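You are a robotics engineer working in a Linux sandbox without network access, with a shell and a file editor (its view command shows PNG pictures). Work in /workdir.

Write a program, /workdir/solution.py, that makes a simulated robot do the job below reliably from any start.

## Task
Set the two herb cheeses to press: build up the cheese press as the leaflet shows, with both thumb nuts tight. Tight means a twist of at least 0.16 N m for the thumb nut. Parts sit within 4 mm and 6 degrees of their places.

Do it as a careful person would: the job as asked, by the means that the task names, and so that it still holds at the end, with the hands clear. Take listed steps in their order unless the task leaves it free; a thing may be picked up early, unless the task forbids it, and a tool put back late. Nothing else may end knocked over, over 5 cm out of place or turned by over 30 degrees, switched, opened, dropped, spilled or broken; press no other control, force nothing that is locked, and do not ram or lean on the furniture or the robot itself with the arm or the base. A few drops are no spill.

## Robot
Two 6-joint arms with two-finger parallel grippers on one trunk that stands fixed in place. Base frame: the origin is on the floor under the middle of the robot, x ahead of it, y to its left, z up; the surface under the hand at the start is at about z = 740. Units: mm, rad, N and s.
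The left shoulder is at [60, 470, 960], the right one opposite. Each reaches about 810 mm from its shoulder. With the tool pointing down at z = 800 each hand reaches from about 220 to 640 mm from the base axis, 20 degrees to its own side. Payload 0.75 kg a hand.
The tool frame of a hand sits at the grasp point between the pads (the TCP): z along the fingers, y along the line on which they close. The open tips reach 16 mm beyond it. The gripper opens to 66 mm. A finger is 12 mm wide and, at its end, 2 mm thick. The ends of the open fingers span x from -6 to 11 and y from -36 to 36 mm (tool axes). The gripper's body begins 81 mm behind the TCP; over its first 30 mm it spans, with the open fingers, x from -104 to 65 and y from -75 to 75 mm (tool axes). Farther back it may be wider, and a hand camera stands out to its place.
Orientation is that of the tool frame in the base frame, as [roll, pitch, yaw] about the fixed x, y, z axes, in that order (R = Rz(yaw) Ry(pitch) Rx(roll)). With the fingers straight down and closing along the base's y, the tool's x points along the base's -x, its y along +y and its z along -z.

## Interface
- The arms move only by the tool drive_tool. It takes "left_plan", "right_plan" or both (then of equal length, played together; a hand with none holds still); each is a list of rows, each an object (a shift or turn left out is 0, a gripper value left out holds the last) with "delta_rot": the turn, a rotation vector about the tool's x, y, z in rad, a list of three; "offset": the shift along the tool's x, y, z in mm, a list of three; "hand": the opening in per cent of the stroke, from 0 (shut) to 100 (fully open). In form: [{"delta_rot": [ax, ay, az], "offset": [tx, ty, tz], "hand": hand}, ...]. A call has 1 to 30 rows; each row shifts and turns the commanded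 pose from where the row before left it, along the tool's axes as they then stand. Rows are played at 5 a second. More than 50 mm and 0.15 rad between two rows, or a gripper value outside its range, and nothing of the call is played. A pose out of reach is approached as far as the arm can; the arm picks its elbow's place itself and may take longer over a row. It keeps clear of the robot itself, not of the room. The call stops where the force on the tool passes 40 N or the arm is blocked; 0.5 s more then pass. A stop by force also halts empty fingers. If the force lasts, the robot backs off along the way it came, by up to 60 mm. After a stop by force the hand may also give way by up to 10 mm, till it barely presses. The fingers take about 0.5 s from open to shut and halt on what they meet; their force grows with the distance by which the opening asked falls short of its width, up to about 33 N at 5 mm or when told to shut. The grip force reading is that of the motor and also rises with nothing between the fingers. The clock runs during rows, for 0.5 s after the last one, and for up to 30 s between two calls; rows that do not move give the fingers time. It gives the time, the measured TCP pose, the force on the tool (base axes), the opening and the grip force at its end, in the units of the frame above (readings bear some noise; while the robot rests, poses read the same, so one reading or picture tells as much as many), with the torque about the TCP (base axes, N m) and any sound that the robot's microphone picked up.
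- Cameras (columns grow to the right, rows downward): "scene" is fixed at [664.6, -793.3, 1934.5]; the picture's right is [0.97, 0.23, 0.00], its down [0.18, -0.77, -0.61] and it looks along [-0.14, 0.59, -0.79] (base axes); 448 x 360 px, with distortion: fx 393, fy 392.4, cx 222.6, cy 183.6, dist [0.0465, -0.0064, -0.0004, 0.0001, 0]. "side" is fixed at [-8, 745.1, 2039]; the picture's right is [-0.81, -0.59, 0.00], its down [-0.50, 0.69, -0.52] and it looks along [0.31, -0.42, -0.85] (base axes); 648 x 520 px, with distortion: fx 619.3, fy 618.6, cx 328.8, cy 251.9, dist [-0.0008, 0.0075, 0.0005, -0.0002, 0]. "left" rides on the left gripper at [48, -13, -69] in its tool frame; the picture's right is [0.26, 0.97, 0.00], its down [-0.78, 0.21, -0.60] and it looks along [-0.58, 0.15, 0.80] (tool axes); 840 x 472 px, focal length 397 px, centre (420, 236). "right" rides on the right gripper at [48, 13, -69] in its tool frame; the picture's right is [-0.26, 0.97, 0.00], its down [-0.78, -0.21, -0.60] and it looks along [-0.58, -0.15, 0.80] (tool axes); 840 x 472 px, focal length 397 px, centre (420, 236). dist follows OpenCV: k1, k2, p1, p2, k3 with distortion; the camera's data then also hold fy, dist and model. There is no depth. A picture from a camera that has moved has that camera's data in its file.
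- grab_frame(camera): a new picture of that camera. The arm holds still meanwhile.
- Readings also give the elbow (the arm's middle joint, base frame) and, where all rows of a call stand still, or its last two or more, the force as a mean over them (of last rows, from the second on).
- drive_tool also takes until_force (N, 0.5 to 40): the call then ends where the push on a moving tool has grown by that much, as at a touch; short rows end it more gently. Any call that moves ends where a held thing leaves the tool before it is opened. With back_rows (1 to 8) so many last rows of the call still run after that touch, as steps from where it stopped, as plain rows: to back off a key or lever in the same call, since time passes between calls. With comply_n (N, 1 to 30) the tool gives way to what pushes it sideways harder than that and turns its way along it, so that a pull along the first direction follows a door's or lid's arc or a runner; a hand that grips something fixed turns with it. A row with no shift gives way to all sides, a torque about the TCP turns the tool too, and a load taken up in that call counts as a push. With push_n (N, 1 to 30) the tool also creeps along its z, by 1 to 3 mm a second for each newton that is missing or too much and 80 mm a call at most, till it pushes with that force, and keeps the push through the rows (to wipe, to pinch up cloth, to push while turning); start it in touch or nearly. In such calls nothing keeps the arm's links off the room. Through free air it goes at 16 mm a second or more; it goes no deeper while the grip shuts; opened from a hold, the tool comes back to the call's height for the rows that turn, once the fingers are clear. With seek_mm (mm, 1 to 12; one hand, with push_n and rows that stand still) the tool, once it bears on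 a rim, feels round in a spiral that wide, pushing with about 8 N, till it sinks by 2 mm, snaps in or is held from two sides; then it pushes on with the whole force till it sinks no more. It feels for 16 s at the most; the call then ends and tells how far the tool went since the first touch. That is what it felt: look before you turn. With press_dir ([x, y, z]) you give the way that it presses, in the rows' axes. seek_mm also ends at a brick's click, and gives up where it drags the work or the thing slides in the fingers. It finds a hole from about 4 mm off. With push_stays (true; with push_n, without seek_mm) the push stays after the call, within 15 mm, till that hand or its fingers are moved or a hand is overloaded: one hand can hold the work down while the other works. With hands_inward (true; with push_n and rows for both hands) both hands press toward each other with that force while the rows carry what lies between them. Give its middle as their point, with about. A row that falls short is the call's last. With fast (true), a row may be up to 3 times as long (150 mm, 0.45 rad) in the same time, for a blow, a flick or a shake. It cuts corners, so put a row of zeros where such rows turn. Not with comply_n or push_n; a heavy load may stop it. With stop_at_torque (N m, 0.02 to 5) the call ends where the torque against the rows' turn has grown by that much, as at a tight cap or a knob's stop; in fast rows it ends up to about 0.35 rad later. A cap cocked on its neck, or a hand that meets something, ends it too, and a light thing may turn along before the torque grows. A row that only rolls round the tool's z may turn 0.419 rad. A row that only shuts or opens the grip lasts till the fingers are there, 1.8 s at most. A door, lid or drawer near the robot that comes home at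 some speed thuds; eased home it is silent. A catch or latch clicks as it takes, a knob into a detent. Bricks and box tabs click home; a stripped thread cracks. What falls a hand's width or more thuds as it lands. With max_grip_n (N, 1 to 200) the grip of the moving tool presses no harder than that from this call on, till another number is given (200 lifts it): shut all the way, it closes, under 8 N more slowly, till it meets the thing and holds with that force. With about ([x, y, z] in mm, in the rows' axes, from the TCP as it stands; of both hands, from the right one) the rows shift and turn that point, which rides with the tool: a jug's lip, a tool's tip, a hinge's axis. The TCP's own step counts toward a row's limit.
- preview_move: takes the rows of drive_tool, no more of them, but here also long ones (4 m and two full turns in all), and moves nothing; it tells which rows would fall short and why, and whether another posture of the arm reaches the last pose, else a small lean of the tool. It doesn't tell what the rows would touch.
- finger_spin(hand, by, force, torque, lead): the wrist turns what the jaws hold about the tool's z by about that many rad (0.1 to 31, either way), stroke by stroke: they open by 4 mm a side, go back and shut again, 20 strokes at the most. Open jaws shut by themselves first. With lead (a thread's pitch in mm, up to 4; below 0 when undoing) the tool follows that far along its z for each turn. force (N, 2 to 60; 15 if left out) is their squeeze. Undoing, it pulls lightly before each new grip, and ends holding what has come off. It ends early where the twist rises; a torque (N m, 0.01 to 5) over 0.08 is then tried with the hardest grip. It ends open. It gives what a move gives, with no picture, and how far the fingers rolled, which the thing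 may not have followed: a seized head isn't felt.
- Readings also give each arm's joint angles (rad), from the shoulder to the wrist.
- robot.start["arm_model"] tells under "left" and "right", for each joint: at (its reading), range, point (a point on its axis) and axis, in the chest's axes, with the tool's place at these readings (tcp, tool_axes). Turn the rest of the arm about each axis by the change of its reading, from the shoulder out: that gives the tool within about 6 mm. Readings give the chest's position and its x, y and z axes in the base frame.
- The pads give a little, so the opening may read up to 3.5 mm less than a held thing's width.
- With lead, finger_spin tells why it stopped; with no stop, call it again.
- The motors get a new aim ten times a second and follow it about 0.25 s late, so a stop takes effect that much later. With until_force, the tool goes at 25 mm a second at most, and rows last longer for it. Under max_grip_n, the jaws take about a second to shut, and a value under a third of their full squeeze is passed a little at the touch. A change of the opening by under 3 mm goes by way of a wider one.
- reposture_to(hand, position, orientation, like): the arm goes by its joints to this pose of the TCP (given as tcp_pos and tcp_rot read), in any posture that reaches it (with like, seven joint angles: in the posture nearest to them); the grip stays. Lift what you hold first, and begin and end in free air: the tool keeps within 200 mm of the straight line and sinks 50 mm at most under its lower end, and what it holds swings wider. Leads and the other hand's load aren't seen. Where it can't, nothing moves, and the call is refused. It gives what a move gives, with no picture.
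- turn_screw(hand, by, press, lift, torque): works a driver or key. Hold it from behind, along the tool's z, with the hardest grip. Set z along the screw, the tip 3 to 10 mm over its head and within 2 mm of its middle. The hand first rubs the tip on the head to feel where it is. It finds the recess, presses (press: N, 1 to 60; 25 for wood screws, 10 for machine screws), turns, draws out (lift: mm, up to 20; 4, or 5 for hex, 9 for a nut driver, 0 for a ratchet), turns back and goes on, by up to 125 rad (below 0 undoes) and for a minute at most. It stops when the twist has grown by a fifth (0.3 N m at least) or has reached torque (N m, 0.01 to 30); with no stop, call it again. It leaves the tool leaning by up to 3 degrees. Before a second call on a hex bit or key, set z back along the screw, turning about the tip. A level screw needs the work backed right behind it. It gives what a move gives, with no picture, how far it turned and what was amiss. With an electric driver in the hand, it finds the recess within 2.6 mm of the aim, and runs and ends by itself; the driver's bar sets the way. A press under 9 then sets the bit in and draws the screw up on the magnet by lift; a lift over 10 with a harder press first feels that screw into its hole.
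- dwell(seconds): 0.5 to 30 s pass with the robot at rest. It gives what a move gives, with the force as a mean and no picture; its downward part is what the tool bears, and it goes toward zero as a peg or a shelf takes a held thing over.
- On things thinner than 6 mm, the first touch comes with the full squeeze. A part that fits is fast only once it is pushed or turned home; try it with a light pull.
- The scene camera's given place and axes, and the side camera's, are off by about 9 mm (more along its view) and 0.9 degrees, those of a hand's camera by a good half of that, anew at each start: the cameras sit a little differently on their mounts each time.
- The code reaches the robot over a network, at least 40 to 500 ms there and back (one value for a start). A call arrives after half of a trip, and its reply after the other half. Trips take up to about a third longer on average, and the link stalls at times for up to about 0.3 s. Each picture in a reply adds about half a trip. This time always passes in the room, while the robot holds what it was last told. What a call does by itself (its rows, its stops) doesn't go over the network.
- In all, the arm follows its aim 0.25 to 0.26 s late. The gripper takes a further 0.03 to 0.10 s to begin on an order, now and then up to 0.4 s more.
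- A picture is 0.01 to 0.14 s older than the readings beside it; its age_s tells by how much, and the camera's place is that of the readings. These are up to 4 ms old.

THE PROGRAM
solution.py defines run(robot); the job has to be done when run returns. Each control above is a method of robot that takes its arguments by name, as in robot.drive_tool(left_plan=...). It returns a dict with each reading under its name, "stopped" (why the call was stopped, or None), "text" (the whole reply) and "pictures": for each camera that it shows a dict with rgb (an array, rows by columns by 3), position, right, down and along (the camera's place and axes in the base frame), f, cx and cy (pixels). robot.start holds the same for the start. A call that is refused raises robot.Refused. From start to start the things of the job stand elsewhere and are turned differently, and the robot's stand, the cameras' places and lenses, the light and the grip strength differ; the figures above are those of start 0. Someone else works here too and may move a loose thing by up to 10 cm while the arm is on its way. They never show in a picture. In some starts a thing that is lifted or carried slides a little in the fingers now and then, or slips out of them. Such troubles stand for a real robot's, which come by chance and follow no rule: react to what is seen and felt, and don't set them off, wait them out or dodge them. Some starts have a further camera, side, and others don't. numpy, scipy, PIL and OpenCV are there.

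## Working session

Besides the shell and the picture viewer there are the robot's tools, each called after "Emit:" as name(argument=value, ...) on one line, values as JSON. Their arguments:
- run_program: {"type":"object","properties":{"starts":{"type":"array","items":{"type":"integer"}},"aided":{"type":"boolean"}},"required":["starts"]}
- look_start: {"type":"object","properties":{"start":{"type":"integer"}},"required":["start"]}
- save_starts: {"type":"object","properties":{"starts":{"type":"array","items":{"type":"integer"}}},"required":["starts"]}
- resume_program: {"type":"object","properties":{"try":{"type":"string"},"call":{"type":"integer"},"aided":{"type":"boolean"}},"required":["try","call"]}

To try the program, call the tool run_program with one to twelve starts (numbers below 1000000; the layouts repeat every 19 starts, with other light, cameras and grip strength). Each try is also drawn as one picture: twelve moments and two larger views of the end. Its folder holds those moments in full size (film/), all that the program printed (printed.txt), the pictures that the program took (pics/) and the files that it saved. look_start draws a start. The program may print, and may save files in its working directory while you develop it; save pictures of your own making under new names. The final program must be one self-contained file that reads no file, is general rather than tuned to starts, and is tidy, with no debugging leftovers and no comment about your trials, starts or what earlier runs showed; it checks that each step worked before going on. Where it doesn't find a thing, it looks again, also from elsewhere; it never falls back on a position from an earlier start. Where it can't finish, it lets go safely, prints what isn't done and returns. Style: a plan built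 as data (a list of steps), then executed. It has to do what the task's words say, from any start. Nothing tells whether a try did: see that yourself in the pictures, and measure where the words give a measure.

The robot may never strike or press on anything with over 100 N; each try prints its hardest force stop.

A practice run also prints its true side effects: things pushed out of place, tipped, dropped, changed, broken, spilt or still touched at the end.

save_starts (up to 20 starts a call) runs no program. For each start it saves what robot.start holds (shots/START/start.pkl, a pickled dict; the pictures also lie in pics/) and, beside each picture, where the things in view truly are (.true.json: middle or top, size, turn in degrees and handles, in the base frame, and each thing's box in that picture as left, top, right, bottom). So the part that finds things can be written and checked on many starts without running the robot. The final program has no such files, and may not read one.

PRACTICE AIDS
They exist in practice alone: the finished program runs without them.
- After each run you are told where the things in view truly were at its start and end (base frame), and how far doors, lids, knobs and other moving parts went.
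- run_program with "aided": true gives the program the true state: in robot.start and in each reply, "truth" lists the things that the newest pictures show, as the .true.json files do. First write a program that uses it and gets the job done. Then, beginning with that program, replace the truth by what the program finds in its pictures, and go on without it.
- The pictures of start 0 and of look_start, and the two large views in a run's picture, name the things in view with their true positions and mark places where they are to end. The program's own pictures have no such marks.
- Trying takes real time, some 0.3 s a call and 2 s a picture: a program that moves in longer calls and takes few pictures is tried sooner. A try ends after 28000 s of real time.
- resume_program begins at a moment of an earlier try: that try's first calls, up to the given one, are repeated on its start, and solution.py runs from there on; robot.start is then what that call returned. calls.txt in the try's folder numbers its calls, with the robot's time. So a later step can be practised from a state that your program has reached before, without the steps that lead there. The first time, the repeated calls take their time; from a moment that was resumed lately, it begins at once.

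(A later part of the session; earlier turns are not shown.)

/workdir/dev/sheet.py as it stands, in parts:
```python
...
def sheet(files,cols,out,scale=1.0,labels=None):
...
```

```bash
cd /workdir/dev; cat src/c_vision.py
```

```text
# ---------------------------------------------------------------------------- pictures

FOCAL, CENTRE, SIZE = 397.1, np.array([419.5, 235.5]), np.array([840, 472])

# Colours as the log of red and of blue over green, taken against the table's.
SHADES = [  # name, middle, spread, range of the log of brightness
    ("table", (0.0, 0.0), (0.04, 0.06), (-1.3, 9)), ("pale", (0.16, 0.08), (0.04, 0.07), (-0.6, 9)),
    ("dark", (0.15, 0.12), (0.1, 0.1), (-9, -0.6)), ("red", (1.3, -0.15), (0.28, 0.2), (-9, 9)),
    ("tan", (0.41, -0.32), (0.07, 0.16), (-1.4, 9)), ("tan", (0.38, -1.2), (0.1, 0.3), (-1.8, 9)),
    ("blue", (-0.8, 0.62), (0.22, 0.08), (-9, 9)), ("blue", (-0.36, 0.85), (0.16, 0.14), (-9, 9)),
]
COLOURS = ["pale", "dark", "red", "tan", "blue"]
LABEL = {name: number for number, name in enumerate(["table", *COLOURS, "unseen"])}
TABLE_TINT = np.array([-0.1, -0.165, 5.2])


def pixels_of(points):
    """Pixels of points that are given in the camera's frame."""
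    return points[..., :2] / np.maximum(points[..., 2:], 1.0) * FOCAL + CENTRE


def rays_of(camera, pixels):
    return np.c_[(pixels - CENTRE) / FOCAL, np.ones(len(pixels))] @ camera[:3, :3].T


def on_level(camera, pixels, height):
    """Where the pixels' rays meet a level plane."""
    rays = rays_of(camera, pixels)
    return camera[:3, 3] + rays * (height - camera[2, 3]) / np.minimum(rays[:, 2:], -1e-3)


def lookup(image, pixels, *layers):
    columns, rows = (np.clip(np.rint(pixels[..., i]).astype(int), 0, SIZE[i] - 1) for i in (0, 1))
    return image[(rows, columns, *layers)]


def paint(mask, points, value):
    """Fill the convex hull of points that are given in the camera's frame."""
    points = points[points[:, 2] > 4]
    if len(points) > 2:
        cv2.fillConvexPoly(mask, cv2.convexHull(pixels_of(points).round().astype(np.int32)), value)


def profiles(image, pixels, normals, steps):
    grid = (pixels[:, None] + normals[:, None] * steps[None, :, None]).astype(np.float32)
    return cv2.remap(image, grid[..., 0], grid[..., 1], cv2.INTER_LINEAR, borderMode=cv2.BORDER_REPLICATE)


def peaks(strength, steps, windows, least):
    """The strongest peak near the middle of each row, and whether it is a real one."""
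    best = (strength * np.exp(-0.5 * (steps / windows[:, None]) ** 2)
            * (abs(steps) <= windows[:, None] + 0.5))[:, 1:-1].argmax(1) + 1
    before, top, after = (strength[np.arange(len(best)), best + i] for i in (-1, 0, 1))
    fine = np.clip(0.5 * (before - after) / np.minimum(before - 2 * top + after, -1e-6), -1, 1)
    return steps[best] + fine * (steps[1] - steps[0]), (top > least) & (top >= np.maximum(before, after))


class Picture:
    """A hand camera's picture with its colour labels and the arm's readings at that moment."""

    def __init__(self, rgb, joints, opening, tint):
        self.joints, self.opening, self.camera = joints, opening, None
        self.image = cv2.GaussianBlur(rgb.astype(np.float32), (0, 0), 0.7)
        red, green, blue = cv2.split(np.log(self.image + 8))
        tones = [red - green, blue - green, green]
        sparse = np.stack([tone[::4, ::4].ravel() for tone in tones], 1)
        for spread in (0.18, 0.12, 0.08, 0.05) if tint is TABLE_TINT else (0.08, 0.05):
            like = (norm(sparse[:, :2] - tint[:2], axis=1) < spread) & (abs(sparse[:, 2] - tint[2]) < 0.5)
            if like.sum() > 1200:
                tint = np.median(sparse[like], 0)
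        self.tint = tint
        reds, blues, light = (tone - np.float32(level) for tone, level in zip(tones, tint))
        misfit = np.stack([abs(reds - middle[0]) / spread[0] + abs(blues - middle[1]) / spread[1]
                           + np.float32(50) * ((light < least) | (light > most))
                           for _, middle, spread, (least, most) in SHADES])
        self.labels = np.array([LABEL[shade[0]] for shade in SHADES], np.uint8)[misfit.argmin(0)]
        self.labels[(self.labels == LABEL["table"]) & (self.image[..., 0] > 250)] = LABEL["pale"]  # overexposed

    def mask_fingers(self, mount):
        mask = np.zeros_like(self.labels)
        for piece in finger_pieces(self.opening):
            paint(mask, apply(inv(mount), piece), 1)
        mask = cv2.dilate(mask, np.ones((9, 9), np.uint8))
        mask[:3] = mask[-3:] = mask[:, :3] = mask[:, -3:] = 1
        self.labels[mask > 0] = LABEL["unseen"]

    def edge_distances(self):
        """For each of eight directions, every pixel's distance from an edge with that normal."""
        shades = self.image - 0.6 * self.image.mean(2, keepdims=True)
        slopes = np.array([cv2.Sobel(shades, -1, *order, scale=8) for order in ((1, 0), (0, 1))])
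        slopes = np.take_along_axis(slopes, norm(slopes, axis=0).argmax(2)[None, ..., None], 3)[..., 0].astype(np.int16)
        plain, normals = cv2.Canny(*slopes, 90, 130, L2gradient=True) == 0, np.arctan2(slopes[1], slopes[0])
        return np.dstack([cv2.distanceTransform((plain | (abs(np.sin(normals - angle)) > 0.35)).astype(np.uint8),
                                                cv2.DIST_L2, 3) for angle in np.arange(8) * np.pi / 8])

    def sharp_edges(self, pixels, normals, windows, senses, ending):
        """Offsets along the normals to the nearest change of colour or brightness. Where a sense is given,
        the brightness must change that way; where a colour is to end, edges within it count for less."""
        steps = np.arange(-windows.max() - 1.5, windows.max() + 1.6, 0.5)
        shades = profiles(self.image, pixels, normals, steps)
        change = shades[:, 2:] - shades[:, :-2]
        brightening = change.mean(2)
        strength = norm(change - 0.6 * brightening[..., None], axis=2) * (brightening * senses[:, None] >= 0)
        beyond = lookup(self.labels, pixels[:, None] + normals[:, None] * (steps[None, 1:-1, None] + 2.5))
        strength *= np.where(beyond == ending[:, None], 0.4, 1)
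        return peaks(strength, steps[1:-1], windows, np.where(senses, 1.7, 2.5))

    def colour_edges(self, pixels, normals, windows, colours):
        """Offsets along the normals to the nearest place where a colour ends."""
        steps = np.arange(-round(windows.max()) - 4.5, round(windows.max()) + 5)
        labels = lookup(self.labels, pixels[:, None] + normals[:, None] * steps[None, :, None])
        inside = labels == colours[:, None]
        outside = np.where(labels == LABEL["table"], 1, 0.7 * (~inside & (labels != LABEL["unseen"])))
        count = len(steps) - 5
        strength = (sum(inside[:, i:i + count] for i in range(3)) * sum(outside[:, i:i + count] for i in range(3, 6)))
        return peaks(strength / 9, steps[2:-3] + 0.5, windows, 0.4)


def robust_step(slopes, offsets, scale, information, pull):
    """One Gauss-Newton step that discounts outliers, with the information that results.
    Columns of the slopes beyond the state are biases of unit spread, which are eliminated."""
    size = len(pull)
    prior = np.eye(slopes.shape[1])
    prior[:size, :size] = information
    step, pull = np.zeros(len(prior)), np.pad(pull, (0, len(prior) - size))
    for _ in range(4):
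        weights = 0.3 / (scale ** 2 + (offsets - slopes @ step) ** 2)
        total = prior + slopes.T @ (slopes * weights[:, None])
        step = np.linalg.solve(total, slopes.T @ (weights * offsets) + pull)
    return step[:size], total[:size, :size] - total[:size, size:] @ inv(total[size:, size:]) @ total[size:, :size]


def in_picture(camera, points, normals):
    """Pixels of edge points, the edges' normals there, and pixels per mm of the points' motion."""
    local, across = (points - camera[:3, 3]) @ camera[:3, :3], normals @ camera[:3, :2]
    gain = FOCAL / np.maximum(local[:, 2], 1) / np.maximum(norm(across, axis=1), 1e-3)
    return pixels_of(local), unit(across), normals * gain[:, None]


def motion_slopes(points, gradients, origin, axes):
    """Pixels per mm and per rad of a shift and a turn about the origin, given in these axes."""
    return np.c_[gradients @ axes, cross(points - origin, gradients) @ axes]


def find_mount(pictures, nominal):
    """The camera's true place on the hand, from the outlines of the open fingers."""
    lines = np.array([[(7.8, 2.2, 16.5), (14.2, 15.7, -15)], [(-2, 0, 16.5), (7.8, 0, 16.5)],
                      [(-2, 0, 16.5), (-13.2, 3, -15)]]) + (0, pictures[0].opening / 2, 0)
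    lines = np.vstack([lines, lines * (1, -1, 1)])
    points = np.vstack([np.linspace(*line, 16)[1:-1] for line in lines])
    along = np.repeat(lines[:, 1] - lines[:, 0], 14, 0)
    core = np.repeat([lines[:3].mean((0, 1)), lines[3:].mean((0, 1))], 42, 0)
    brightness = np.median([picture.image.max(2) for picture in pictures], 0)
    information = np.diag(np.r_[4, 4, 11, [0.45 * DEG] * 3] ** -2.0)
    results = []
    for x, y, depth in corners((-5, 5), (-5, 5), (-22, -7, 7, 20)):
        error = np.array([x, y, depth, 0, 0, 0])
        for window in (45, 30, 16, 8, 4, 2, 2):
            mount = nominal @ frame(error[:3], error[3:])
            normals = unit(cross(along, points - mount[:3, 3]))
            normals *= np.sign(((points - core) * normals).sum(1))[:, None]
            pixels, across, gradients = in_picture(mount, points, normals)
            steps = np.arange(-window - 1.5, window + 1.6, 0.5)
            shades = profiles(brightness, pixels, across, steps)
            offsets, found = peaks(shades[:, 2:] - shades[:, :-2], steps[1:-1], np.full(len(points), window), 8)
            slopes = -motion_slopes(points, gradients, mount[:3, 3], mount[:3, :3])
            error += robust_step(slopes[found], offsets[found], max(window / 4, 0.3), information,
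                                 -information @ error)[0]
        results.append(((found & (abs(offsets) < 1)).sum(), nominal @ frame(error[:3], error[3:])))
    find_mount.dbg = sorted(r[0] for r in results)[::-1]  #dbg
    return max(results, key=lambda result: result[0])[1]


def blobs_of(mask):
    """The contours of a mask's patches, without specks and threads."""
    mask = cv2.morphologyEx(mask.astype(np.uint8), cv2.MORPH_CLOSE, np.ones((3, 3), np.uint8))
    mask = cv2.morphologyEx(mask, cv2.MORPH_OPEN, np.ones((5, 5), np.uint8))
    contours = cv2.findContours(mask, cv2.RETR_EXTERNAL, cv2.CHAIN_APPROX_NONE)[0]
    return [contour[:, 0].astype(np.float32) for contour in contours if len(contour) >= 20]


def landmarks(picture, camera):
    """Kind and middle pixel of each patch that is wholly in view and has the size of a known thing."""
    cut = cv2.dilate((picture.labels == LABEL["unseen"]).astype(np.uint8), np.ones((7, 7), np.uint8))
    marks = []
    for colour in COLOURS:
        for blob in blobs_of(picture.labels == LABEL[colour]):
            ground = on_level(camera, blob, TABLE).astype(np.float32)
            moments = cv2.moments(ground[:, :2].copy())
            middle = np.array([moments["m10"], moments["m01"], TABLE * moments["m00"]]) / max(moments["m00"], 1)
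            if lookup(cut, blob).mean() > 0.05 or norm(middle - camera[:3, 3]) > 750:
                continue
            misfits = {}
            for name, kind in KINDS.items():
                if kind.colour == colour:
                    shape = pixels_of(apply(inv(camera), kind.prisms[0].vertices + middle)).astype(np.float32)
                    misfits[name] = abs(np.log(cv2.contourArea(cv2.convexHull(shape)) / cv2.contourArea(blob)))
            if min(misfits.values()) < 0.5:
                marks.append((min(misfits, key=misfits.get), pixels_of(apply(inv(camera), middle))))
    return marks


def bare_outline(kind, pose, camera):
    """Pixels and normals of the line along which a thing of this kind would meet its background."""
    eye = apply(inv(pose), camera[:3, 3])
    prisms = [prism for prism in KINDS[kind].prisms if prism.role != FAINT]
    pieces = []
    for prism in prisms:
        points, normals, keep = prism.edges(eye)
        for other in prisms:
            if other is not prism:
                keep &= ~other.hides(eye, eye + 3 * (points - eye))
        pieces.append(np.c_[points, normals][keep])
    pieces = np.vstack(pieces)
    pixels, across, _ = in_picture(camera, apply(pose, pieces[:, :3]), pieces[:, 3:] @ pose[:3, :3].T)
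    keep = thinned(pixels, max(2, np.ptp(pixels, axis=0).sum() / 45))
    return pixels[keep], across[keep]


def thinned(pixels, spacing):
    """Picks points of a run so that they lie about that many pixels apart."""
    length = np.r_[0, np.cumsum(norm(np.diff(pixels, axis=0), axis=1))]
    return np.diff(length // spacing, prepend=-1) > 0


def nearness(edges, pixels, across, slack):
    """For each point of an outline: whether an edge of its direction is near, 0 to 1."""
    directions = np.rint(np.arctan2(across[:, 1], across[:, 0]) * 8 / np.pi).astype(int) % 8
    return 1 / (1 + (lookup(edges, pixels, directions) / slack) ** 4)


def contrast(labels, colour, pixels, across, slack, edges=None):
    """For each point of an outline: how well it parts the colour from a background, 0 to 1.
    Given the distances from edges, these count as well, even with the same colour behind them."""
    inner, outer = (lookup(labels, pixels + sign * slack * across) for sign in (-1, 1))
    background = np.full(len(LABEL), 0.55)
    background[[LABEL["table"], LABEL["dark"]]] = 1, 0.85
    background[LABEL[colour]] = 0
    parting = background[outer]
    if edges is not None:
        parting = np.maximum(parting, 0.9 * nearness(edges, pixels, across, slack))
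    return np.where((inner != LABEL["unseen"]) & (outer != LABEL["unseen"]), (inner == LABEL[colour]) * parting, 0.35)


def slack_for(kind, camera, point):
    """How many pixels an outline may be off in a rough match."""
    size = np.sqrt(np.prod(np.ptp(KINDS[kind].prisms[0].rim[:, :2], axis=0)))
    return max(2.5, 0.06 * size * FOCAL / apply(inv(camera), point)[2])


def score_of(kind, pose, labels, camera, edges=None):
    return contrast(labels, KINDS[kind].colour, *bare_outline(kind, pose, camera),
                    slack_for(kind, camera, pose[:3, 3]), edges).mean()


def match(kind, rest, labels, camera, blob, edges=None):
    """The best score and pose of a thing of this kind, lying in its rest pose, on a blob of pixels."""
    colour, prism = KINDS[kind].colour, KINDS[kind].prisms[0]
    height = apply(rest, prism.middle)[2]
    ground = on_level(camera, blob, height)
    heading = cv2.minAreaRect(ground[:, :2].astype(np.float32))[2] * DEG
    turns = [0, np.pi / 2] if KINDS[kind].turns else [0]
    if abs(rest[2, 2]) < 0.9 or KINDS[kind].turns and edges is not None:
        turns = np.arange(24 // (KINDS[kind].turns or 1)) * np.pi / 12
    trials = [(ground.mean(0), heading + turn) for turn in turns]
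    slack = slack_for(kind, camera, ground.mean(0))
    reach, step = np.minimum(np.ptp(blob, axis=0) / 2, 14 * slack) + slack * (1 if edges is None else 4), slack
    for swing in (7 * DEG, 3 * DEG, 1.5 * DEG, 0):
        shifts = corners(*(np.arange(-(side // step), side // step + 1) * step for side in reach), (0,))[:, :2]
        results = []
        for middle, heading in trials:
            pose = frame(middle * (1, 1, 0), (0, 0, heading)) @ rest
            pixels, across = bare_outline(kind, pose, camera)
            scores = contrast(labels, colour, pixels + shifts[:, None], across, slack, edges).mean(1)
            pixel = pixels_of(apply(inv(camera), middle)) + shifts[scores >= scores.max() - 0.01].mean(0)
            results.append((scores.max(), on_level(camera, pixel[None], height)[0], heading))
        score, middle, heading = max(results, key=lambda result: result[0])
        if score < 0.35:
            break
        trials = [(middle, heading + turn) for turn in ((0, -swing, swing) if len(turns) > 1 else (0,))]
        reach, step = (2 * slack, 2 * slack), slack / 2
    return score, frame(middle * (1, 1, 0), (0, 0, heading)) @ rest
```

```bash
cd /workdir/dev; sed -n 1,330p src/d_world.py
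```

```text
# ---------------------------------------------------------------------------- the arms' geometry

SHOULDERS = {"left": np.array([60.0, 470.0, 960.0]), "right": np.array([60.0, -470.0, 960.0])}
MOUNTS = {"left": frame((48, -13, -69), np.radians([-31.13, -23.9, 72.39])),
          "right": frame((48, 13, -69), np.radians([-25.68, -33.25, 100.75]))}
UPPER_ARM, FOREARM, HAND = np.array([59.55, 0, 300]), 300.0, 199.7
JOINT_AXES = np.eye(3)[[2, 1, 1, 2, 1, 2]]
JOINT_SHIFTS = np.array([(0, 0, 0), (0, 0, 0), UPPER_ARM, UP * FOREARM, (0, 0, 0), (0, 0, 0)])


def joint_frames(side, joints):
    frames = [frame(SHOULDERS[side])]
    for shift, axis, angle in zip(JOINT_SHIFTS, JOINT_AXES, joints):
        frames.append(frames[-1] @ frame(shift, axis * angle))
    return frames[1:]


def forward(side, joints):
    return joint_frames(side, joints)[-1] @ rise(HAND)


def backward(side, poses):
    """The joint angles for tool poses, elbow up; a pose out of reach gets a straight arm."""
    x, y, z = (poses[..., :3, 3] - HAND * poses[..., :3, 2] - SHOULDERS[side]).T
    upper, kink = norm(UPPER_ARM), np.arctan2(UPPER_ARM[0], UPPER_ARM[2])
    bend = np.arccos(np.clip((x * x + y * y + z * z - upper ** 2 - FOREARM ** 2) / (2 * upper * FOREARM), -1, 1))
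    waist = np.arctan2(y, x)
    lean = np.arctan2(np.hypot(x, y), z) - kink - np.arctan2(FOREARM * np.sin(bend), upper + FOREARM * np.cos(bend))
    forearm = Rotation.from_euler("ZY", np.transpose([waist, lean + bend + kink])).as_matrix()
    hand = np.swapaxes(forearm, -1, -2) @ poses[..., :3, :3]
    return np.transpose([waist, lean, bend + kink, np.arctan2(hand[..., 1, 2], hand[..., 0, 2]),
                         np.arccos(np.clip(hand[..., 2, 2], -1, 1)), np.arctan2(hand[..., 2, 1], -hand[..., 2, 0])])


class Chain:
    """An arm's geometry with what is known of its errors: the offsets of its joint readings, of its
    shoulder and of its tool, and a small remainder at the tool that changes with the posture."""
    SPREAD = np.r_[np.array([2, 1, 1, 4, 2, 3.5]) * DEG,
                   [4, 4, 2], np.repeat([0.12 * DEG, 1.2, 0.25 * DEG, 0.4, 0.07 * DEG], 3)]
    SIZE, REMAINDER = len(SPREAD), slice(18, None)

    def __init__(self, side):
        self.side, self.mount, self.tint = side, MOUNTS[side], TABLE_TINT
        self.errors = np.zeros(self.SIZE)
        self.joints = self.joints_at_look = np.zeros(6)

    def prior(self):
        """The errors' covariance: the tool may be degrees off, but its tips only some millimetres."""
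        joints = backward(self.side, frame(SHOULDERS[self.side] + (520, 0, -140), (0, np.pi, 0)))
        tips = np.array([forward(self.side, joints + step)[:3, 3] for step in 1e-4 * np.eye(6)])
        slopes = np.pad((tips - forward(self.side, joints)[:3, 3]) / 1e-4, ((0, self.SIZE - 6), (0, 0)))
        return inv(np.diag(self.SPREAD ** -2.0) + slopes @ slopes.T / 3.0 ** 2)

    def misfits(self):
        """The displacements of the shoulder and of the tool."""
        tool = self.errors[12:18] + self.errors[self.REMAINDER]
        return frame(self.errors[6:9]) @ about(SHOULDERS[self.side], self.errors[9:12]), frame(tool[:3], tool[3:])

    def pose_at(self, joints):
        shoulder, tool = self.misfits()
        return shoulder @ forward(self.side, joints + self.errors[:6]) @ tool

    def pose(self):
        return self.pose_at(self.joints)

    def camera(self):
        return self.pose() @ self.mount

    def joints_for(self, pose):
        """What the joints read when the tool truly has this pose."""
        shoulder, tool = self.misfits()
        return backward(self.side, inv(shoulder) @ pose @ inv(tool)) - self.errors[:6]

    def wrist(self, poses):
        """Where the wrist is, from the shoulder, when the tool has these poses."""
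        return poses[..., :3, 3] - HAND * poses[..., :3, 2] - SHOULDERS[self.side] - self.errors[6:9]

    def slopes(self, points, gradients):
        """Pixels per unit of each error, for points that stand still in the room."""
        frames = joint_frames(self.side, self.joints + self.errors[:6])
        joints = [cross(points - at[:3, 3], gradients) @ (at[:3, :3] @ axis) for at, axis in zip(frames, JOINT_AXES)]
        pose = self.pose()
        tool = motion_slopes(points, gradients, pose[:3, 3], pose[:3, :3])
        return -np.c_[np.transpose(joints), motion_slopes(points, gradients, SHOULDERS[self.side], np.eye(3)),
                      tool, tool]

    def shift(self, step):
        self.errors = self.errors + step


def align_roughly(views):
    """Set the offsets of the arms' joints and shoulders so that the landmarks of all views fall together."""
    arms, seen = list(dict.fromkeys(arm for arm, _ in views)), []
    for arm, picture in views:
        arm.joints = picture.joints
        seen.append(landmarks(picture, arm.camera()))
    names = [(view, kind) for view, marks in enumerate(seen) for kind, _ in marks]
    pairs = np.array([(i, j) for (i, first), (j, second) in itertools.combinations(enumerate(names), 2)
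                      if first[0] != second[0] and first[1] == second[1]], int).reshape(-1, 2)

    def gaps(offsets):
        spots = []
        for arm, own in zip(arms, offsets.reshape(-1, 8)):
            arm.errors = np.pad(own, (0, Chain.SIZE - 8))
        for (arm, picture), marks in zip(views, seen):
            arm.joints = picture.joints
            camera = arm.camera()
            spots += [on_level(camera, pixel[None], TABLE + KINDS[kind].prisms[0].middle[2])[0, :2]
                      for kind, pixel in marks]
        return np.subtract(*np.reshape(spots, (-1, 2))[pairs.T]).ravel()

    information = inv(block_diag(*(arm.prior()[:8, :8] for arm in arms)))
    offsets = np.zeros(len(information))
    for scale in np.geomspace(45, 5, 14):
        now = gaps(offsets)
        slopes = np.transpose([gaps(offsets + step) - now for step in 1e-4 * np.eye(len(offsets))]) / 1e-4
        weights = np.repeat((1 + (norm(now.reshape(-1, 2), axis=1) / scale) ** 2) ** -2.0, 2) / scale ** 2
        offsets -= np.linalg.solve(information + slopes.T @ (slopes * weights[:, None]),
                                   slopes.T @ (weights * now) + information @ offsets)
    gaps(offsets)


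# ---------------------------------------------------------------------------- what is where

ON_TABLE = np.array([40, 40, 0.2, 0.15 * DEG, 0.15 * DEG, 20 * DEG])
SHIFTED = np.array([15, 15, 0, 0, 0, 10 * DEG])
SEATED = np.array([1, 1, 0.8, 0.5 * DEG, 0.5 * DEG, 1 * DEG])
IN_FINGERS = np.array([2.5, 0.4, 3.5, 0.9 * DEG, 5 * DEG, 1.5 * DEG])
PERCHED = np.array([40, 40, 5, 5 * DEG, 5 * DEG, 20 * DEG])  # a cheese may stand on the slate or on its edge
LEANING = np.array([8, 8, 8, 7 * DEG, 7 * DEG, 7 * DEG])  # a part that has dropped may lean on others

# The share of a thing's outline that was in view; the shares of that part which lay on an edge, had
# the thing's colour inside, and had another colour outside as well; and a tally of hits and misses.
Sighting = namedtuple("Sighting", "share sharp coloured distinct tally")
UNSEEN = Sighting(0, 0, 0, 0, 0)
NEAR = 680.0  # things farther from the camera are neither entered nor struck off


def pooled(sightings):
    """Several sightings as one, each weighted by its share."""
    table = np.array([UNSEEN, *sightings], float)
    totals = table.sum(0)
    return Sighting(totals[0], *(table[:, 0] @ table[:, 1:-1] / max(totals[0], 1e-9)), totals[-1])


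def overlap(kind, pose, other_kind, other_pose):
    """Whether two things of one colour would take up much the same room."""
    first, second = KINDS[kind].prisms[0], KINDS[other_kind].prisms[0]
    between = inv(pose) @ other_pose
    return KINDS[kind].colour == KINDS[other_kind].colour and min(
        first.distance(apply(between, second.middle)), second.distance(apply(inv(between), first.middle))) < 8


def turned_like(kind, pose, model):
    """Of the poses in which a part looks the same, the one whose heading is nearest to the model's."""
    angle = bearing((inv(pose) @ model)[:2, 0])
    return pose @ spin(np.pi * round(angle / np.pi) if KINDS[kind].turns else angle)


def gap_to(thing, place):
    """How far any point of a part's body is from where it would be at the place."""
    vertices, pose = KINDS[thing.kind].prisms[0].vertices, thing.pose()
    return norm(apply(pose, vertices) - apply(turned_like(thing.kind, place, pose), vertices), axis=1).max()


def height_of(kind, pose):
    """How far a thing's lowest point is above the table."""
    return min(apply(pose, prism.vertices)[:, 2].min() for prism in KINDS[kind].prisms) - TABLE


def drawing(camera, things):
    """The labels that these things would have in a picture."""
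    labels = np.zeros(SIZE[::-1], np.uint8)
    bodies = [(apply(thing.pose(), prism.vertices), KINDS[thing.kind].colour) for thing in things for prism in thing.prisms]
    for vertices, colour in sorted(bodies, key=lambda body: body[0][:, 2].min()):
        paint(labels, apply(inv(camera), vertices), LABEL[colour])
    return labels


def clear_of(camera, covered):
    """The pixels of the work area that keep a margin from the covered ones."""
    area = np.zeros(covered.shape, np.uint8)
    spots = apply(inv(camera), corners(*(np.linspace(*span, 30) for span in WORK_AREA.T), (TABLE + 10,)))
    paint(area, spots[spots[:, 2] > 30], 1)
    return (area > 0) & (cv2.dilate(covered.astype(np.uint8), np.ones((7, 7), np.uint8)) == 0)


def fill_of(kind, camera, blob):
    """A blob's size on the table, as a multiple of a kind's; nothing if it is far away."""
    ground = on_level(camera, blob, TABLE + 10)
    area = cv2.contourArea(ground[:, :2].astype(np.float32)) * (norm(ground.mean(0) - camera[:3, 3]) < NEAR)
    return area / np.prod(np.ptp(KINDS[kind].prisms[0].rim[:, :2], axis=0))


class Thing:
    """A part. Its parent is None in the room, its support once it is fitted, an arm while it is held.
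    It is sure once it has been made out from several sides; a pinned one is never struck off."""

    def __init__(self, kind):
        self.kind, self.prisms = kind, KINDS[kind].prisms
        self.local, self.parent, self.place = None, None, np.zeros(3)
        self.sighting, self.evidence, self.sure, self.pinned = UNSEEN, 0.0, False, False

    def pose(self):
        return self.local if self.parent is None else self.parent.pose() @ self.local

    def middle(self):
        return apply(self.pose(), self.prisms[0].middle)

    def vertices(self):
        return np.vstack([prism.vertices for prism in self.prisms])

    def shift(self, step):
        self.local = nudged(self.local, step)

    def turn_half_a_lobe(self):
        self.local = self.local @ spin(np.pi / 8)

    def seen(self):
        """Whether the last picture showed it where it is thought to be."""
        return self.sighting.share > 0.04 and self.sighting.sharp > (0.35 if self.sighting.coloured > 0.6 else 0.6)


class World:
    """One Kalman filter over the arms' errors and the poses of all things, fed by their outlines."""

    def __init__(self, arms):
        self.arms, self.things = arms, []
        self.covariance = None
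        self.forget()

    def forget(self):
        self.things = []
        self.covariance = block_diag(*(arm.prior() for arm in self.arms))

    def block(self, member):
        if member in self.arms:
            start = Chain.SIZE * self.arms.index(member)
            return slice(start, start + Chain.SIZE)
        start = Chain.SIZE * len(self.arms) + 6 * self.things.index(member)
        return slice(start, start + 6)

    def drop(self, thing):
        block = self.block(thing)
        self.covariance = np.delete(np.delete(self.covariance, block, 0), block, 1)
        self.things.remove(thing)

    def put(self, thing, pose, spread, parent=None, pivot=None):
        """Enter a thing at a pose, in place of what was known of it."""
        if thing in self.things:
            self.drop(thing)
        thing.parent, thing.local = parent, pose if parent is None else inv(parent.pose()) @ pose
        sunk = thing.kind == "cheese" and parent not in self.arms and any(
            other.kind == "mould" and overlap(thing.kind, pose, other.kind, other.pose()) for other in self.things)
        thing.prisms = SUNK_CHEESE if sunk else KINDS[thing.kind].prisms
        self.things.append(thing)
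        self.covariance = np.pad(self.covariance, (0, 6))
        self.doubt(thing, spread, pivot)

    def doubt(self, thing, spread, pivot=None):
        """Add uncertainty to a thing's pose, in its parent's axes; turns are about the pivot."""
        root = np.diag(np.array(spread, float))
        if pivot is not None:
            root[:3, 3:] = cross(root[3:, 3:], thing.local[:3, 3] - pivot).T
        self.covariance[self.block(thing), self.block(thing)] += root @ root.T

    def loose(self, kind):
        """The things of a kind that stand about, the best attested first."""
        return sorted((thing for thing in self.things if thing.kind == kind and thing.parent is None),
                      key=lambda thing: -thing.evidence)

    def dismiss(self, colour):
        """Strike off the things of a colour that are not sure."""
        for thing in [thing for thing in self.things if KINDS[thing.kind].colour == colour and not thing.sure]:
            self.drop(thing)

    def in_view(self, camera):
        shown = []
        for thing in self.things:
            local = apply(inv(camera) @ thing.pose(), thing.vertices()[::4])
            inside = (abs(pixels_of(local) - CENTRE) < SIZE / 2).all(1) & (local[:, 2] > 10)
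            if inside.any() and local[inside, 2].min() < 750:
                shown.append(thing)
        return shown

    def outlines(self, camera, picture):
        """For each thing in view: its visible edge points and normals in its own frame, their roles,
        and the share of its outline that they make up."""
        shown, eye = self.in_view(camera), camera[:3, 3]
        bodies = [(index, thing.pose(), prism) for index, thing in enumerate(shown) for prism in thing.prisms]
        pieces, masks = [], {colour: np.zeros_like(picture.labels) for colour in COLOURS}
        for index, pose, prism in bodies:
            paint(masks[KINDS[shown[index].kind].colour], apply(inv(camera) @ pose, prism.vertices), 1)
        for number, (index, pose, prism) in enumerate(bodies):
            points, normals, outer = prism.edges(apply(inv(pose), eye))
            placed = apply(pose, points)
            pixels, across, _ = in_picture(camera, placed, normals @ pose[:3, :3].T)
            backed = lookup(masks[KINDS[shown[index].kind].colour], pixels + 4 * across)
            roles = np.where(outer, OUTER - backed, BORE) if prism.role is None else np.full(len(points), prism.role)
            pieces.append(np.c_[points, normals, placed, roles, np.tile((index, number), (len(points), 1)),
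                                lookup(picture.labels, pixels) != LABEL["unseen"]][thinned(pixels, 3.5)])
        if not pieces:
            return {}
        table = np.vstack(pieces)
        placed, roles, owners, numbers, visible = table[:, 6:9], *table[:, 9:12].T, table[:, 12] > 0
        for number, (_, pose, prism) in enumerate(bodies):
            tested = visible & (numbers != number)
            visible[tested] = ~prism.hides(apply(inv(pose), eye), apply(inv(pose), placed[tested]))
        outlines = {}
        for index, thing in enumerate(shown):
            own = visible & (owners == index)
            if (own & (roles > FAINT)).sum() > 5 or own.sum() > 20:
                share = visible[(owners == index) & (roles > FAINT)].mean()
                outlines[thing] = table[own, :3], table[own, 3:6], roles[own], share
        return outlines

    def measure(self, arm, picture, outlines, window):
        """How far the picture's edges lie from the outlines, and how that changes with the state."""
        owners = np.repeat(np.arange(len(outlines)), [len(outline[2]) for outline in outlines.values()])
        poses = np.array([thing.pose() for thing in outlines])[owners]
        points, normals, roles = (np.concatenate(column) for column in list(zip(*outlines.values()))[:3])
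        points = np.einsum("nij,nj->ni", poses[:, :3, :3], points) + poses[:, :3, 3]
        pixels, across, gradients = in_picture(arm.camera(), points, np.einsum("nij,nj->ni", poses[:, :3, :3], normals))
        slopes = np.zeros((len(points), len(self.covariance)))
        slopes[:, self.block(arm)] = arm.slopes(points, gradients)
        for index, member in enumerate(outlines):
            own = owners == index
            while isinstance(member, Thing):
                axes = np.eye(3) if member.parent is None else member.parent.pose()[:3, :3]
```

```bash
cd /workdir/dev; sed -n 330,590p src/d_world.py; cat rs.py ov.py
```

```text
                axes = np.eye(3) if member.parent is None else member.parent.pose()[:3, :3]
                slopes[own, self.block(member)] = motion_slopes(points[own], gradients[own], member.pose()[:3, 3], axes)
                member = member.parent
            if member is arm:
                slopes[own, self.block(arm)] = 0
        gains = norm(gradients, axis=1)
        leeway = np.hypot(1.2, 0.3 * gains).clip(max=3)
        windows = np.maximum(np.minimum(3 * np.sqrt(((slopes @ self.covariance) * slopes).sum(1)) + 1, window), leeway + 0.7)
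        colours, wide = np.array([LABEL[KINDS[thing.kind].colour] for thing in outlines])[owners], windows > 6
        offsets, found = picture.sharp_edges(pixels, across, np.minimum(windows, 6), 1 * (roles == BORE) - (roles == LIT),
                                             np.where(roles == OUTER, colours, -1))
        if wide.any():
            offsets[wide], found[wide] = picture.colour_edges(pixels[wide], across[wide], windows[wide], colours[wide])
            found &= ~wide | (roles == OUTER)
        hits = found & (abs(offsets) < leeway)
        inside, outside = (lookup(picture.labels, pixels + sign * (leeway[:, None] + 1.3) * across) == colours
                           for sign in (-1, 1))
        biases = np.zeros((len(points), len(outlines), 3))
        biases[np.arange(len(points)), owners] = np.c_[1.5 * (roles != BORE), across] * np.hypot(0.2, 0.08 * gains)[:, None]
        for index, (thing, outline) in enumerate(outlines.items()):
            solid, outer = (owners == index) & (roles > FAINT), (owners == index) & (roles > BORE)
            thing.sighting = UNSEEN if not outer.any() else Sighting(
                outline[3], hits[solid].mean(), inside[outer].mean(), (inside & (~outside | (roles < OUTER)))[outer].mean(),
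                (hits - np.where(roles == BORE, 0.15, 0.6))[solid].sum() + (inside[outer] - 0.8).sum())
        self.dbg = owners, roles, offsets, found, gradients, points  #dbg
        return np.c_[slopes, biases.reshape(len(points), -1)][found], offsets[found]

    def fit(self, arm, picture, widest):
        """Move the estimate till the outlines lie on the picture's edges."""
        total = information = inv(self.covariance)
        moved = np.zeros(len(self.covariance))
        for thing in self.things:
            thing.sighting = UNSEEN
        for windows in ([size for size in (36, 26, 18) if size <= widest], (12, 8, 5), (3, 2, 2)):
            outlines = self.outlines(arm.camera(), picture) if windows else {}
            for window in windows if outlines else ():
                step, total = robust_step(*self.measure(arm, picture, outlines, window), max(window / 4, 0.6),
                                          information, -information @ moved)
                moved += step
                for member in self.arms + self.things:
                    member.shift(step[self.block(member)])
        covariance = inv(total)
        self.covariance = (covariance + covariance.T) / 2

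    def snapshot(self):
        return self.covariance.copy(), [arm.errors for arm in self.arms], {thing: thing.local for thing in self.things}

    def restore(self, snapshot):
        self.covariance, self.things = snapshot[0].copy(), list(snapshot[2])
        for arm, errors in zip(self.arms, snapshot[1]):
            arm.errors = errors
        for thing, local in snapshot[2].items():
            thing.local = local

    def unexplained(self, camera, picture, known):
        """The labels without the known things, and the pixels of the work area that are clear of these."""
        covered = drawing(camera, known) > 0
        return np.where(covered, np.uint8(LABEL["unseen"]), picture.labels), clear_of(camera, covered)

    def discover(self, camera, labels, free):
        """Score, pose and kind of each thing in the free part of a picture."""
        finds = []
        for colour in COLOURS:
            for blob in blobs_of((labels == LABEL[colour]) & free):
                matches = [(*match(kind, at_rest(kind), labels, camera, blob), kind) for kind in KINDS
                           if KINDS[kind].colour == colour and 0.35 < fill_of(kind, camera, blob) < 9]
                if matches:
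                    finds.append(max(matches, key=lambda found: found[0]))
        return [found for found in finds if found[0] > 0.72]

    def age(self, arm):
        """Let the remainder of the arm's error fade with the way that it has gone since it last looked."""
        kept = min(0.9, np.exp(-norm(arm.joints - arm.joints_at_look) / 0.4))
        remainder = np.arange(len(self.covariance))[self.block(arm)][Chain.REMAINDER]
        self.covariance[remainder] *= kept
        self.covariance[:, remainder] *= kept
        self.covariance[remainder, remainder] += (1 - kept ** 2) * Chain.SPREAD[Chain.REMAINDER] ** 2
        arm.errors, arm.joints_at_look = arm.errors.copy(), arm.joints
        arm.errors[Chain.REMAINDER] *= kept

    def suspects(self, camera, distinct, sharp):
        """The loose things that were well in view in the last picture, but did not suit it that well."""
        return [thing for thing in self.things if thing.parent is None and thing.sighting.share > 0.35
                and norm(thing.pose()[:3, 3] - camera[:3, 3]) < NEAR
                and (thing.sighting.distinct < distinct and thing.sighting.sharp < sharp or thing.sighting.sharp < 0.3)]

    def second_guess(self, arm, picture, before, suspects, change, merit, widest):
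        """Fit again from the state before, with a change to the suspects. Return that state with the
        change made to those things whose merit it raises, and whether there are any."""
        was = {thing: merit(thing.sighting) for thing in suspects}
        self.restore(before)
        for thing in suspects:
            change(thing)
        self.fit(arm, picture, widest)
        bettered = [thing for thing in suspects if merit(thing.sighting) > was[thing] + 0.1]
        self.restore(before)
        for thing in bettered:
            change(thing)
        return self.snapshot(), bool(bettered)

    def observe(self, arm, picture, widest=12):
        """Take in a picture: refine what is known, drop what is gone, add what is new."""
        arm.joints = picture.joints
        self.age(arm)
        knobs = [thing for thing in self.things if thing.kind == "nut" and norm((thing.pose() - arm.camera())[:3, 3]) < 280]
        for knob in knobs:
            self.doubt(knob, np.r_[0, 0, 0, 6 * DEG * knob.local[:3, 2]])
        before = self.snapshot()
        self.fit(arm, picture, widest)
        camera = arm.camera()
        knobs = [knob for knob in knobs if knob.sighting.share > 0.2 and knob.sighting.sharp < 0.6]
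        if knobs:
            before, _ = self.second_guess(arm, picture, before, knobs, Thing.turn_half_a_lobe,
                                          lambda sighting: sighting.sharp, widest)
            self.fit(arm, picture, widest)
        suspects = self.suspects(camera, 0.8, 0.7)
        if suspects:
            before, shifted = self.second_guess(arm, picture, before, suspects, lambda thing: self.doubt(thing, SHIFTED),
                                                lambda sighting: max(sighting.distinct + sighting.sharp, 1.1) / 2, 36)
            widest = 36 if shifted else widest
            self.fit(arm, picture, widest)
        doubtful = [thing for thing in self.suspects(camera, 0.65, 0.6) if not thing.pinned]
        gone = [thing for thing in doubtful if thing.sighting.share > 0.55 and (
            thing.sighting.coloured < 0.2 or thing.evidence < 1 and thing.sighting.distinct < 0.35)]
        new = []
        labels, free = self.unexplained(camera, picture, set(self.in_view(camera)) - set(doubtful))
        for score, pose, kind in self.discover(camera, labels, free):
            rivals = [thing for thing in self.things if overlap(thing.kind, thing.pose(), kind, pose)]
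            if all(thing in doubtful and (thing.kind == kind or thing.evidence < 1 or thing in gone)
                   and score_of(thing.kind, thing.pose(), labels, camera) < score - 0.1 for thing in rivals):
                gone += [thing for thing in rivals if thing not in gone]
                new.append((kind, pose))
        if gone or new:
            self.restore(before)
            for thing in gone:
                self.drop(thing)
            for kind, pose in new:
                self.put(Thing(kind), pose, PERCHED if kind == "cheese" else ON_TABLE)
            self.fit(arm, picture, max(widest, 18))
        picture.camera = arm.camera()
        for thing in self.things:
            thing.evidence += thing.sighting.share * (thing.sighting.sharp + thing.sighting.distinct - 1)
        for kind in KINDS:
            for better, worse in itertools.combinations(self.loose(kind), 2):
                if worse in self.things and not worse.pinned and overlap(kind, better.pose(), kind, worse.pose()):
                    self.drop(worse)

    def follow_slide(self, arm, picture, thing, looseness):
        """Allow for a held thing having slid in the fingers, and far if it does not suit the picture
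        otherwise. One that hardly shows is left where it is."""
        before, trials = self.snapshot(), []
        for depth, spread in ((0, looseness), (0, 3), (5, 1), (10, 1), (15, 1)):
            thing.local = frame(-depth * arm.pose()[2, :3]) @ thing.local
            self.doubt(thing, IN_FINGERS * spread, FINGERTIP)
            start = self.snapshot()
            self.fit(arm, picture, 36)
            self.restore(before)
            if not trials and thing.sighting.share < 0.075:
                return
            trials.append((thing.seen() * thing.sighting.sharp + 0.15 * (not trials), start))
            if trials[0][0] > 0.7:
                break
        self.restore(max(trials, key=lambda trial: trial[0])[1])

    def review(self, views, thing):
        """Fit earlier pictures again, pool the sightings of one thing in them, and return the tally of all things."""
        postures, sightings, tally = [arm.joints for arm in self.arms], [], 0
        for arm, picture in views:
            arm.joints = picture.joints
            self.age(arm)
            self.fit(arm, picture, 12)
            sightings.append(thing.sighting)
            tally += sum(other.sighting.tally for other in self.things)
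        for arm, joints in zip(self.arms, postures):
            arm.joints = joints
        thing.sighting = pooled(sightings)
        return tally

    def is_new(self, kind, pose):
        return not any(overlap(kind, pose, thing.kind, thing.pose()) for thing in self.things
                       if thing.kind == kind or thing.parent is None and not thing.pinned)

    def levels_at(self, camera, blob):
        """The heights above the table at which something that shows as this blob may lie."""
        levels = {0, 18}
        for thing in self.in_view(camera):
            for prism in thing.prisms:
                top = apply(thing.pose(), prism.vertices)[:, 2].max()
                spot = apply(inv(thing.pose()), on_level(camera, blob, top + 5).mean(0))
                if top > TABLE + 30 and prism.role is None and prism.distance(spot) < 12:
                    levels.add(round(top - TABLE))
        return levels

    def guesses(self, kind, picture, hints=()):
        """Scores and poses of a missing part that may lie any way up, even on other things: where a
        picture shows its colour unexpectedly, and around the hinted poses."""
        self.dismiss(KINDS[kind].colour)
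        camera, colour = picture.camera, LABEL[KINDS[kind].colour]
        stray = (picture.labels == colour) & clear_of(camera, drawing(camera, self.in_view(camera)) == colour)
        blobs = [(blob, level) for blob in blobs_of(stray) if 0.12 < fill_of(kind, camera, blob) < 9
                 for level in self.levels_at(camera, blob)]
        blobs += [(pixels_of(apply(inv(camera) @ hint, 1.5 * KINDS[kind].prisms[0].rim)), hint[2, 3] - TABLE)
                  for hint in hints]
        found = [match(kind, rise(level) @ at_rest(kind, fall), picture.labels, camera, blob, picture.edge_distances)
                 for blob, level in blobs for fall in (0, *FALLS.get(kind, ()))]
        return [guess for guess in found if guess[0] > 0.5 and self.is_new(kind, guess[1])]

    def depth_of(self, points):
        """How far the points lie inside of the table or of the press's base."""
        base = self.loose("base")[0]
        local, plate = apply(inv(base.pose()), points), base.prisms[0]
        return np.maximum(-local[..., 2], np.minimum(plate.high - local[..., 2], (
            plate.rim[:, :2].max(0) - abs(local[..., :2])).min(-1)))

    def home_in(self, thing, pictures):
        """Move a thing to the pose nearby in which it suits all pictures at once, by a narrowing random search."""
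        random, covariance, colour = np.random.default_rng(0), np.diag(LEANING ** 2), KINDS[thing.kind].colour
        for slack in np.geomspace(6, 1.3, 4):
            outlines = [(picture, outline) for picture in pictures
                        if (outline := self.outlines(picture.camera, picture).get(thing))]
            for _ in range(3 if outlines else 0):
                pose, middle = thing.pose(), thing.middle()
                steps, merits = random.multivariate_normal(np.zeros(6), covariance, 500), []
                motions = np.tile(np.eye(4), (len(steps), 1, 1))
                motions[:, :3, :3] = Rotation.from_rotvec(steps[:, 3:]).as_matrix()
                motions[:, :3, 3] = steps[:, :3] + middle - motions[:, :3, :3] @ middle
                for picture, (points, normals, roles, _) in outlines:
                    across = in_picture(picture.camera, apply(pose, points), normals @ pose[:3, :3].T)[1]
                    pixels = pixels_of(apply(inv(picture.camera) @ motions @ pose, points))
                    merits.append(nearness(picture.edge_distances, pixels, across, slack)
                                  + (roles > BORE) * contrast(picture.labels, colour, pixels, across, slack + 1))
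                sunk = self.depth_of(apply(motions @ pose, thing.vertices()[::3])).max(1)
                best = steps[np.argsort(0.03 * np.maximum(sunk, 1) - np.hstack(merits).mean(1))[:30]]
                thing.local = frame(best.mean(0)[:3]) @ about(middle, best.mean(0)[3:]) @ pose
                covariance = 0.85 * np.cov(best.T) + 0.3 * covariance

    def locate(self, kind, views, hints=()):
        """A missing part in the pose that suits some pictures best, not yet entered; None if no pose does."""
        pictures, poses = [picture for _, picture in views], list(hints)
        guesses = [guess for picture in pictures for guess in self.guesses(kind, picture, hints)]
        for _, pose in sorted(guesses, key=lambda guess: -guess[0]):
            if all(norm((pose - other)[:3, 3]) > 15 or norm((pose - other)[:3, 2]) > 0.4 for other in poses):
                poses.append(pose)
        start, found = self.snapshot(), []
        without = self.review(views, Thing(kind))
        self.restore(start)
        for pose in poses[:len(hints) + 8]:
            thing = Thing(kind)
            self.put(thing, pose, SEATED)
            self.home_in(thing, pictures)
            rest = settled(kind, thing.pose())
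            self.put(thing, rest if gap_to(thing, rest) < 2.5 else thing.pose(), SEATED)
            gain = self.review(views, thing) - without
            trace("guess", start=pose[:3, 3], at=thing.middle(), axis=thing.pose()[:3, 2], sighting=thing.sighting, gain=gain)  #dbg
            self.restore(start)
            share, sharp, _, distinct, tally = thing.sighting
            plausible = self.depth_of(apply(thing.pose(), thing.vertices())).max() < 3 and self.is_new(kind, thing.pose())
            if plausible and share > 0.8 and sharp > 0.45 and distinct > 0.55 and tally > 15 and gain > 0:
                found.append(thing)
        return max(found, key=lambda thing: thing.sighting.tally, default=None)
# replay the survey of a recorded run; compare with the truth
from rl import *
import json,sys,io
def camera_of(f):
    j=json.load(open(f));M=np.eye(4);R=np.array([j['right'],j['down'],j['along']]).T
    u,_,v=np.linalg.svd(R);M[:3,:3]=u@v;M[:3,3]=j['position'];return M
def recorded(r):
    d=rundir(r);raws=sorted(glob.glob(d+'/raw_*.png'));js=sorted(f for f in glob.glob(d+'/pics/*.json') if '/000_' not in f)
    js.sort(key=lambda f:int(f.split('/')[-1].split('_')[0]))
    mounts={}
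    for raw,j in zip(raws,js):
        f=raw.replace('raw_','look_').replace('.png','.pkl')
        side=j.split('_')[-1][:-5]
        if side not in mounts and os.path.exists(f):
            s,q,*_=pickle.load(open(f,'rb'))[1].dbg;assert s==side
            mounts[side]=inv(forward(side,q))@camera_of(j)
    out=[]
    for raw,j in zip(raws,js):
        side=j.split('_')[-1][:-5]
        out.append((int(raw[-8:-4]),side,backward(side,camera_of(j)@inv(mounts.get(side,MOUNTS[side]))),raw))
    return out
class R: start=None
def survey(r,skip=0):
    rec=recorded(r)[skip:];job=pickle.load(open(sorted(glob.glob(rundir(r)+'/ck_*.pkl'))[0],'rb'))[1]
    old=job.arms;job=Job.__new__(Job);job.arms=old
    for a in old: Chain.__init__(a,a.side)
    job.world,job.clutter,job.parts=World(job.arms),Clutter(),{}
    it=iter(rec);job.shown=[]
    def picture(arm):
        n,side,q,raw=next(it);assert side==arm.side,(n,side)
        arm.joints=q;p=Picture(cv2.imread(raw)[...,::-1],q,66.,arm.tint);arm.tint=p.tint;p.n=n;return p
    Arm.picture=picture;job.travel=lambda *a,**k:None
    sides=iter([x[1] for x in rec[16:]])
    sol.vantages=lambda arms,*a,**k:(([x for x in arms if x.side==s][0],None) for s in sides)
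    sol.before_look=lambda *a:None
    sol.show=lambda job,arm,pic:job.shown.append((pic.n,overlay(job.world,arm,pic))) if KEEP else None
    try: job.survey()
    except Setback as e: print('SETBACK',e)
    return job
KEEP=False
def middle(t):
    V=np.vstack([p.vertices for p in t.prisms]);return apply(t.pose(),(V.min(0)+V.max(0))/2)
def compare(job,r):
    T={}
    for f in sorted(glob.glob('/workdir/shots/%d/pics/*.true.json'%(int(r.split('start')[1])%19))):
        j=json.load(open(f))
        for t in j if isinstance(j,list) else j['things']: T[t['name'],tuple(t['centre'])]=t
    T=list(T.values());rows=[];extra=[]
    for t in job.world.things:
        c=[x for x in T if x['name'].split()[-1]==t.kind];x=min(c,key=lambda x:norm(x['centre']-middle(t))) if c else None
        if x is None or norm(x['centre']-middle(t))>40: extra.append((t.kind,middle(t).round().tolist(),round(t.evidence,1)))
        else: rows.append((t,np.array(x['centre']),middle(t)))
    A=np.array([x[1][:2] for x in rows]);B=np.array([x[2][:2] for x in rows]);a,b=A-A.mean(0),B-B.mean(0)
    th=np.arctan2((b[:,0]*a[:,1]-b[:,1]*a[:,0]).sum(),(a*b).sum());E=a-b@spin(th)[:2,:2].T
    e=norm(E,axis=1);w=np.argsort(-e)[:3]
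    print(r,'n',len(rows),'rms %.1f'%np.sqrt((e**2).mean()),'base',[E[i].round(1) for i,x in enumerate(rows) if x[0].kind=='base'],'worst',[(rows[i][0].kind,round(float(e[i]),1)) for i in w],'extra',extra,
          np.round(job.parts['base'].sighting,2) if job.parts else '',flush=True)
if __name__=='__main__':
    for s in sys.argv[1:]:
        r=s if '_' in s else '032_start'+s
        t=time.process_time();compare(survey(r),r)
import sys,glob
from sheet import sheet
d=glob.glob('/workdir/runs/%s*'%sys.argv[1])[0];sc=float(sys.argv[2])
f=[sorted(glob.glob(d+'/ov_%04d_*'%int(n)))[-1] for n in sys.argv[3:]]
sheet(f,2 if sc>.65 else 3,'/workdir/view/a.png',sc,sys.argv[3:])
```

```bash
cd /workdir/dev; cat sheet.py; ls /workdir/runs/036_start39/ov_00[0-4]*| tr '\n' ' ' | sed 's#/workdir/runs/036_start39/##g'; python - <<'E'
from sheet import sheet
import glob
f=[]
for s in (39,40,41,42,48):
    g=sorted(glob.glob('/workdir/runs/036_start%d/ov_*'%s))
    f+= [g[1],g[5],g[13 if s==48 else 6]]
sheet(f,3,'/workdir/view/a.png',0.6,[x[-22:] for x in f])
E
```

```text
import cv2,numpy as np,sys
def sheet(files,cols,out,scale=1.0,labels=None):
    ims=[cv2.imread(f) if isinstance(f,str) else f for f in files]
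    ims=[cv2.resize(i,None,fx=scale,fy=scale,interpolation=cv2.INTER_CUBIC if scale>1 else cv2.INTER_AREA) for i in ims]
    h=max(i.shape[0] for i in ims);w=max(i.shape[1] for i in ims)
    rows=(len(ims)+cols-1)//cols
    S=np.zeros((rows*h,cols*w,3),np.uint8)
    for k,i in enumerate(ims):
        r,c=divmod(k,cols);S[r*h:r*h+i.shape[0],c*w:c*w+i.shape[1]]=i
        cv2.putText(S,str(labels[k] if labels else k),(c*w+3,r*h+15),cv2.FONT_HERSHEY_SIMPLEX,0.5,(0,0,255),2)
    cv2.imwrite(out,S)
ov_0040_001.jpg ov_0040_002.jpg ov_0040_003.jpg ov_0040_004.jpg ov_0040_005.jpg ov_0040_006.jpg ov_0040_007.jpg ov_0040_008.jpg ov_0040_009.jpg ov_0040_010.jpg ov_0040_011.jpg ov_0040_012.jpg ov_0040_013.jpg ov_0040_014.jpg ov_0040_015.jpg ov_0040_016.jpg ov_0043_017.jpg ov_0046_018.jpg ov_0048_019.jpg 
```

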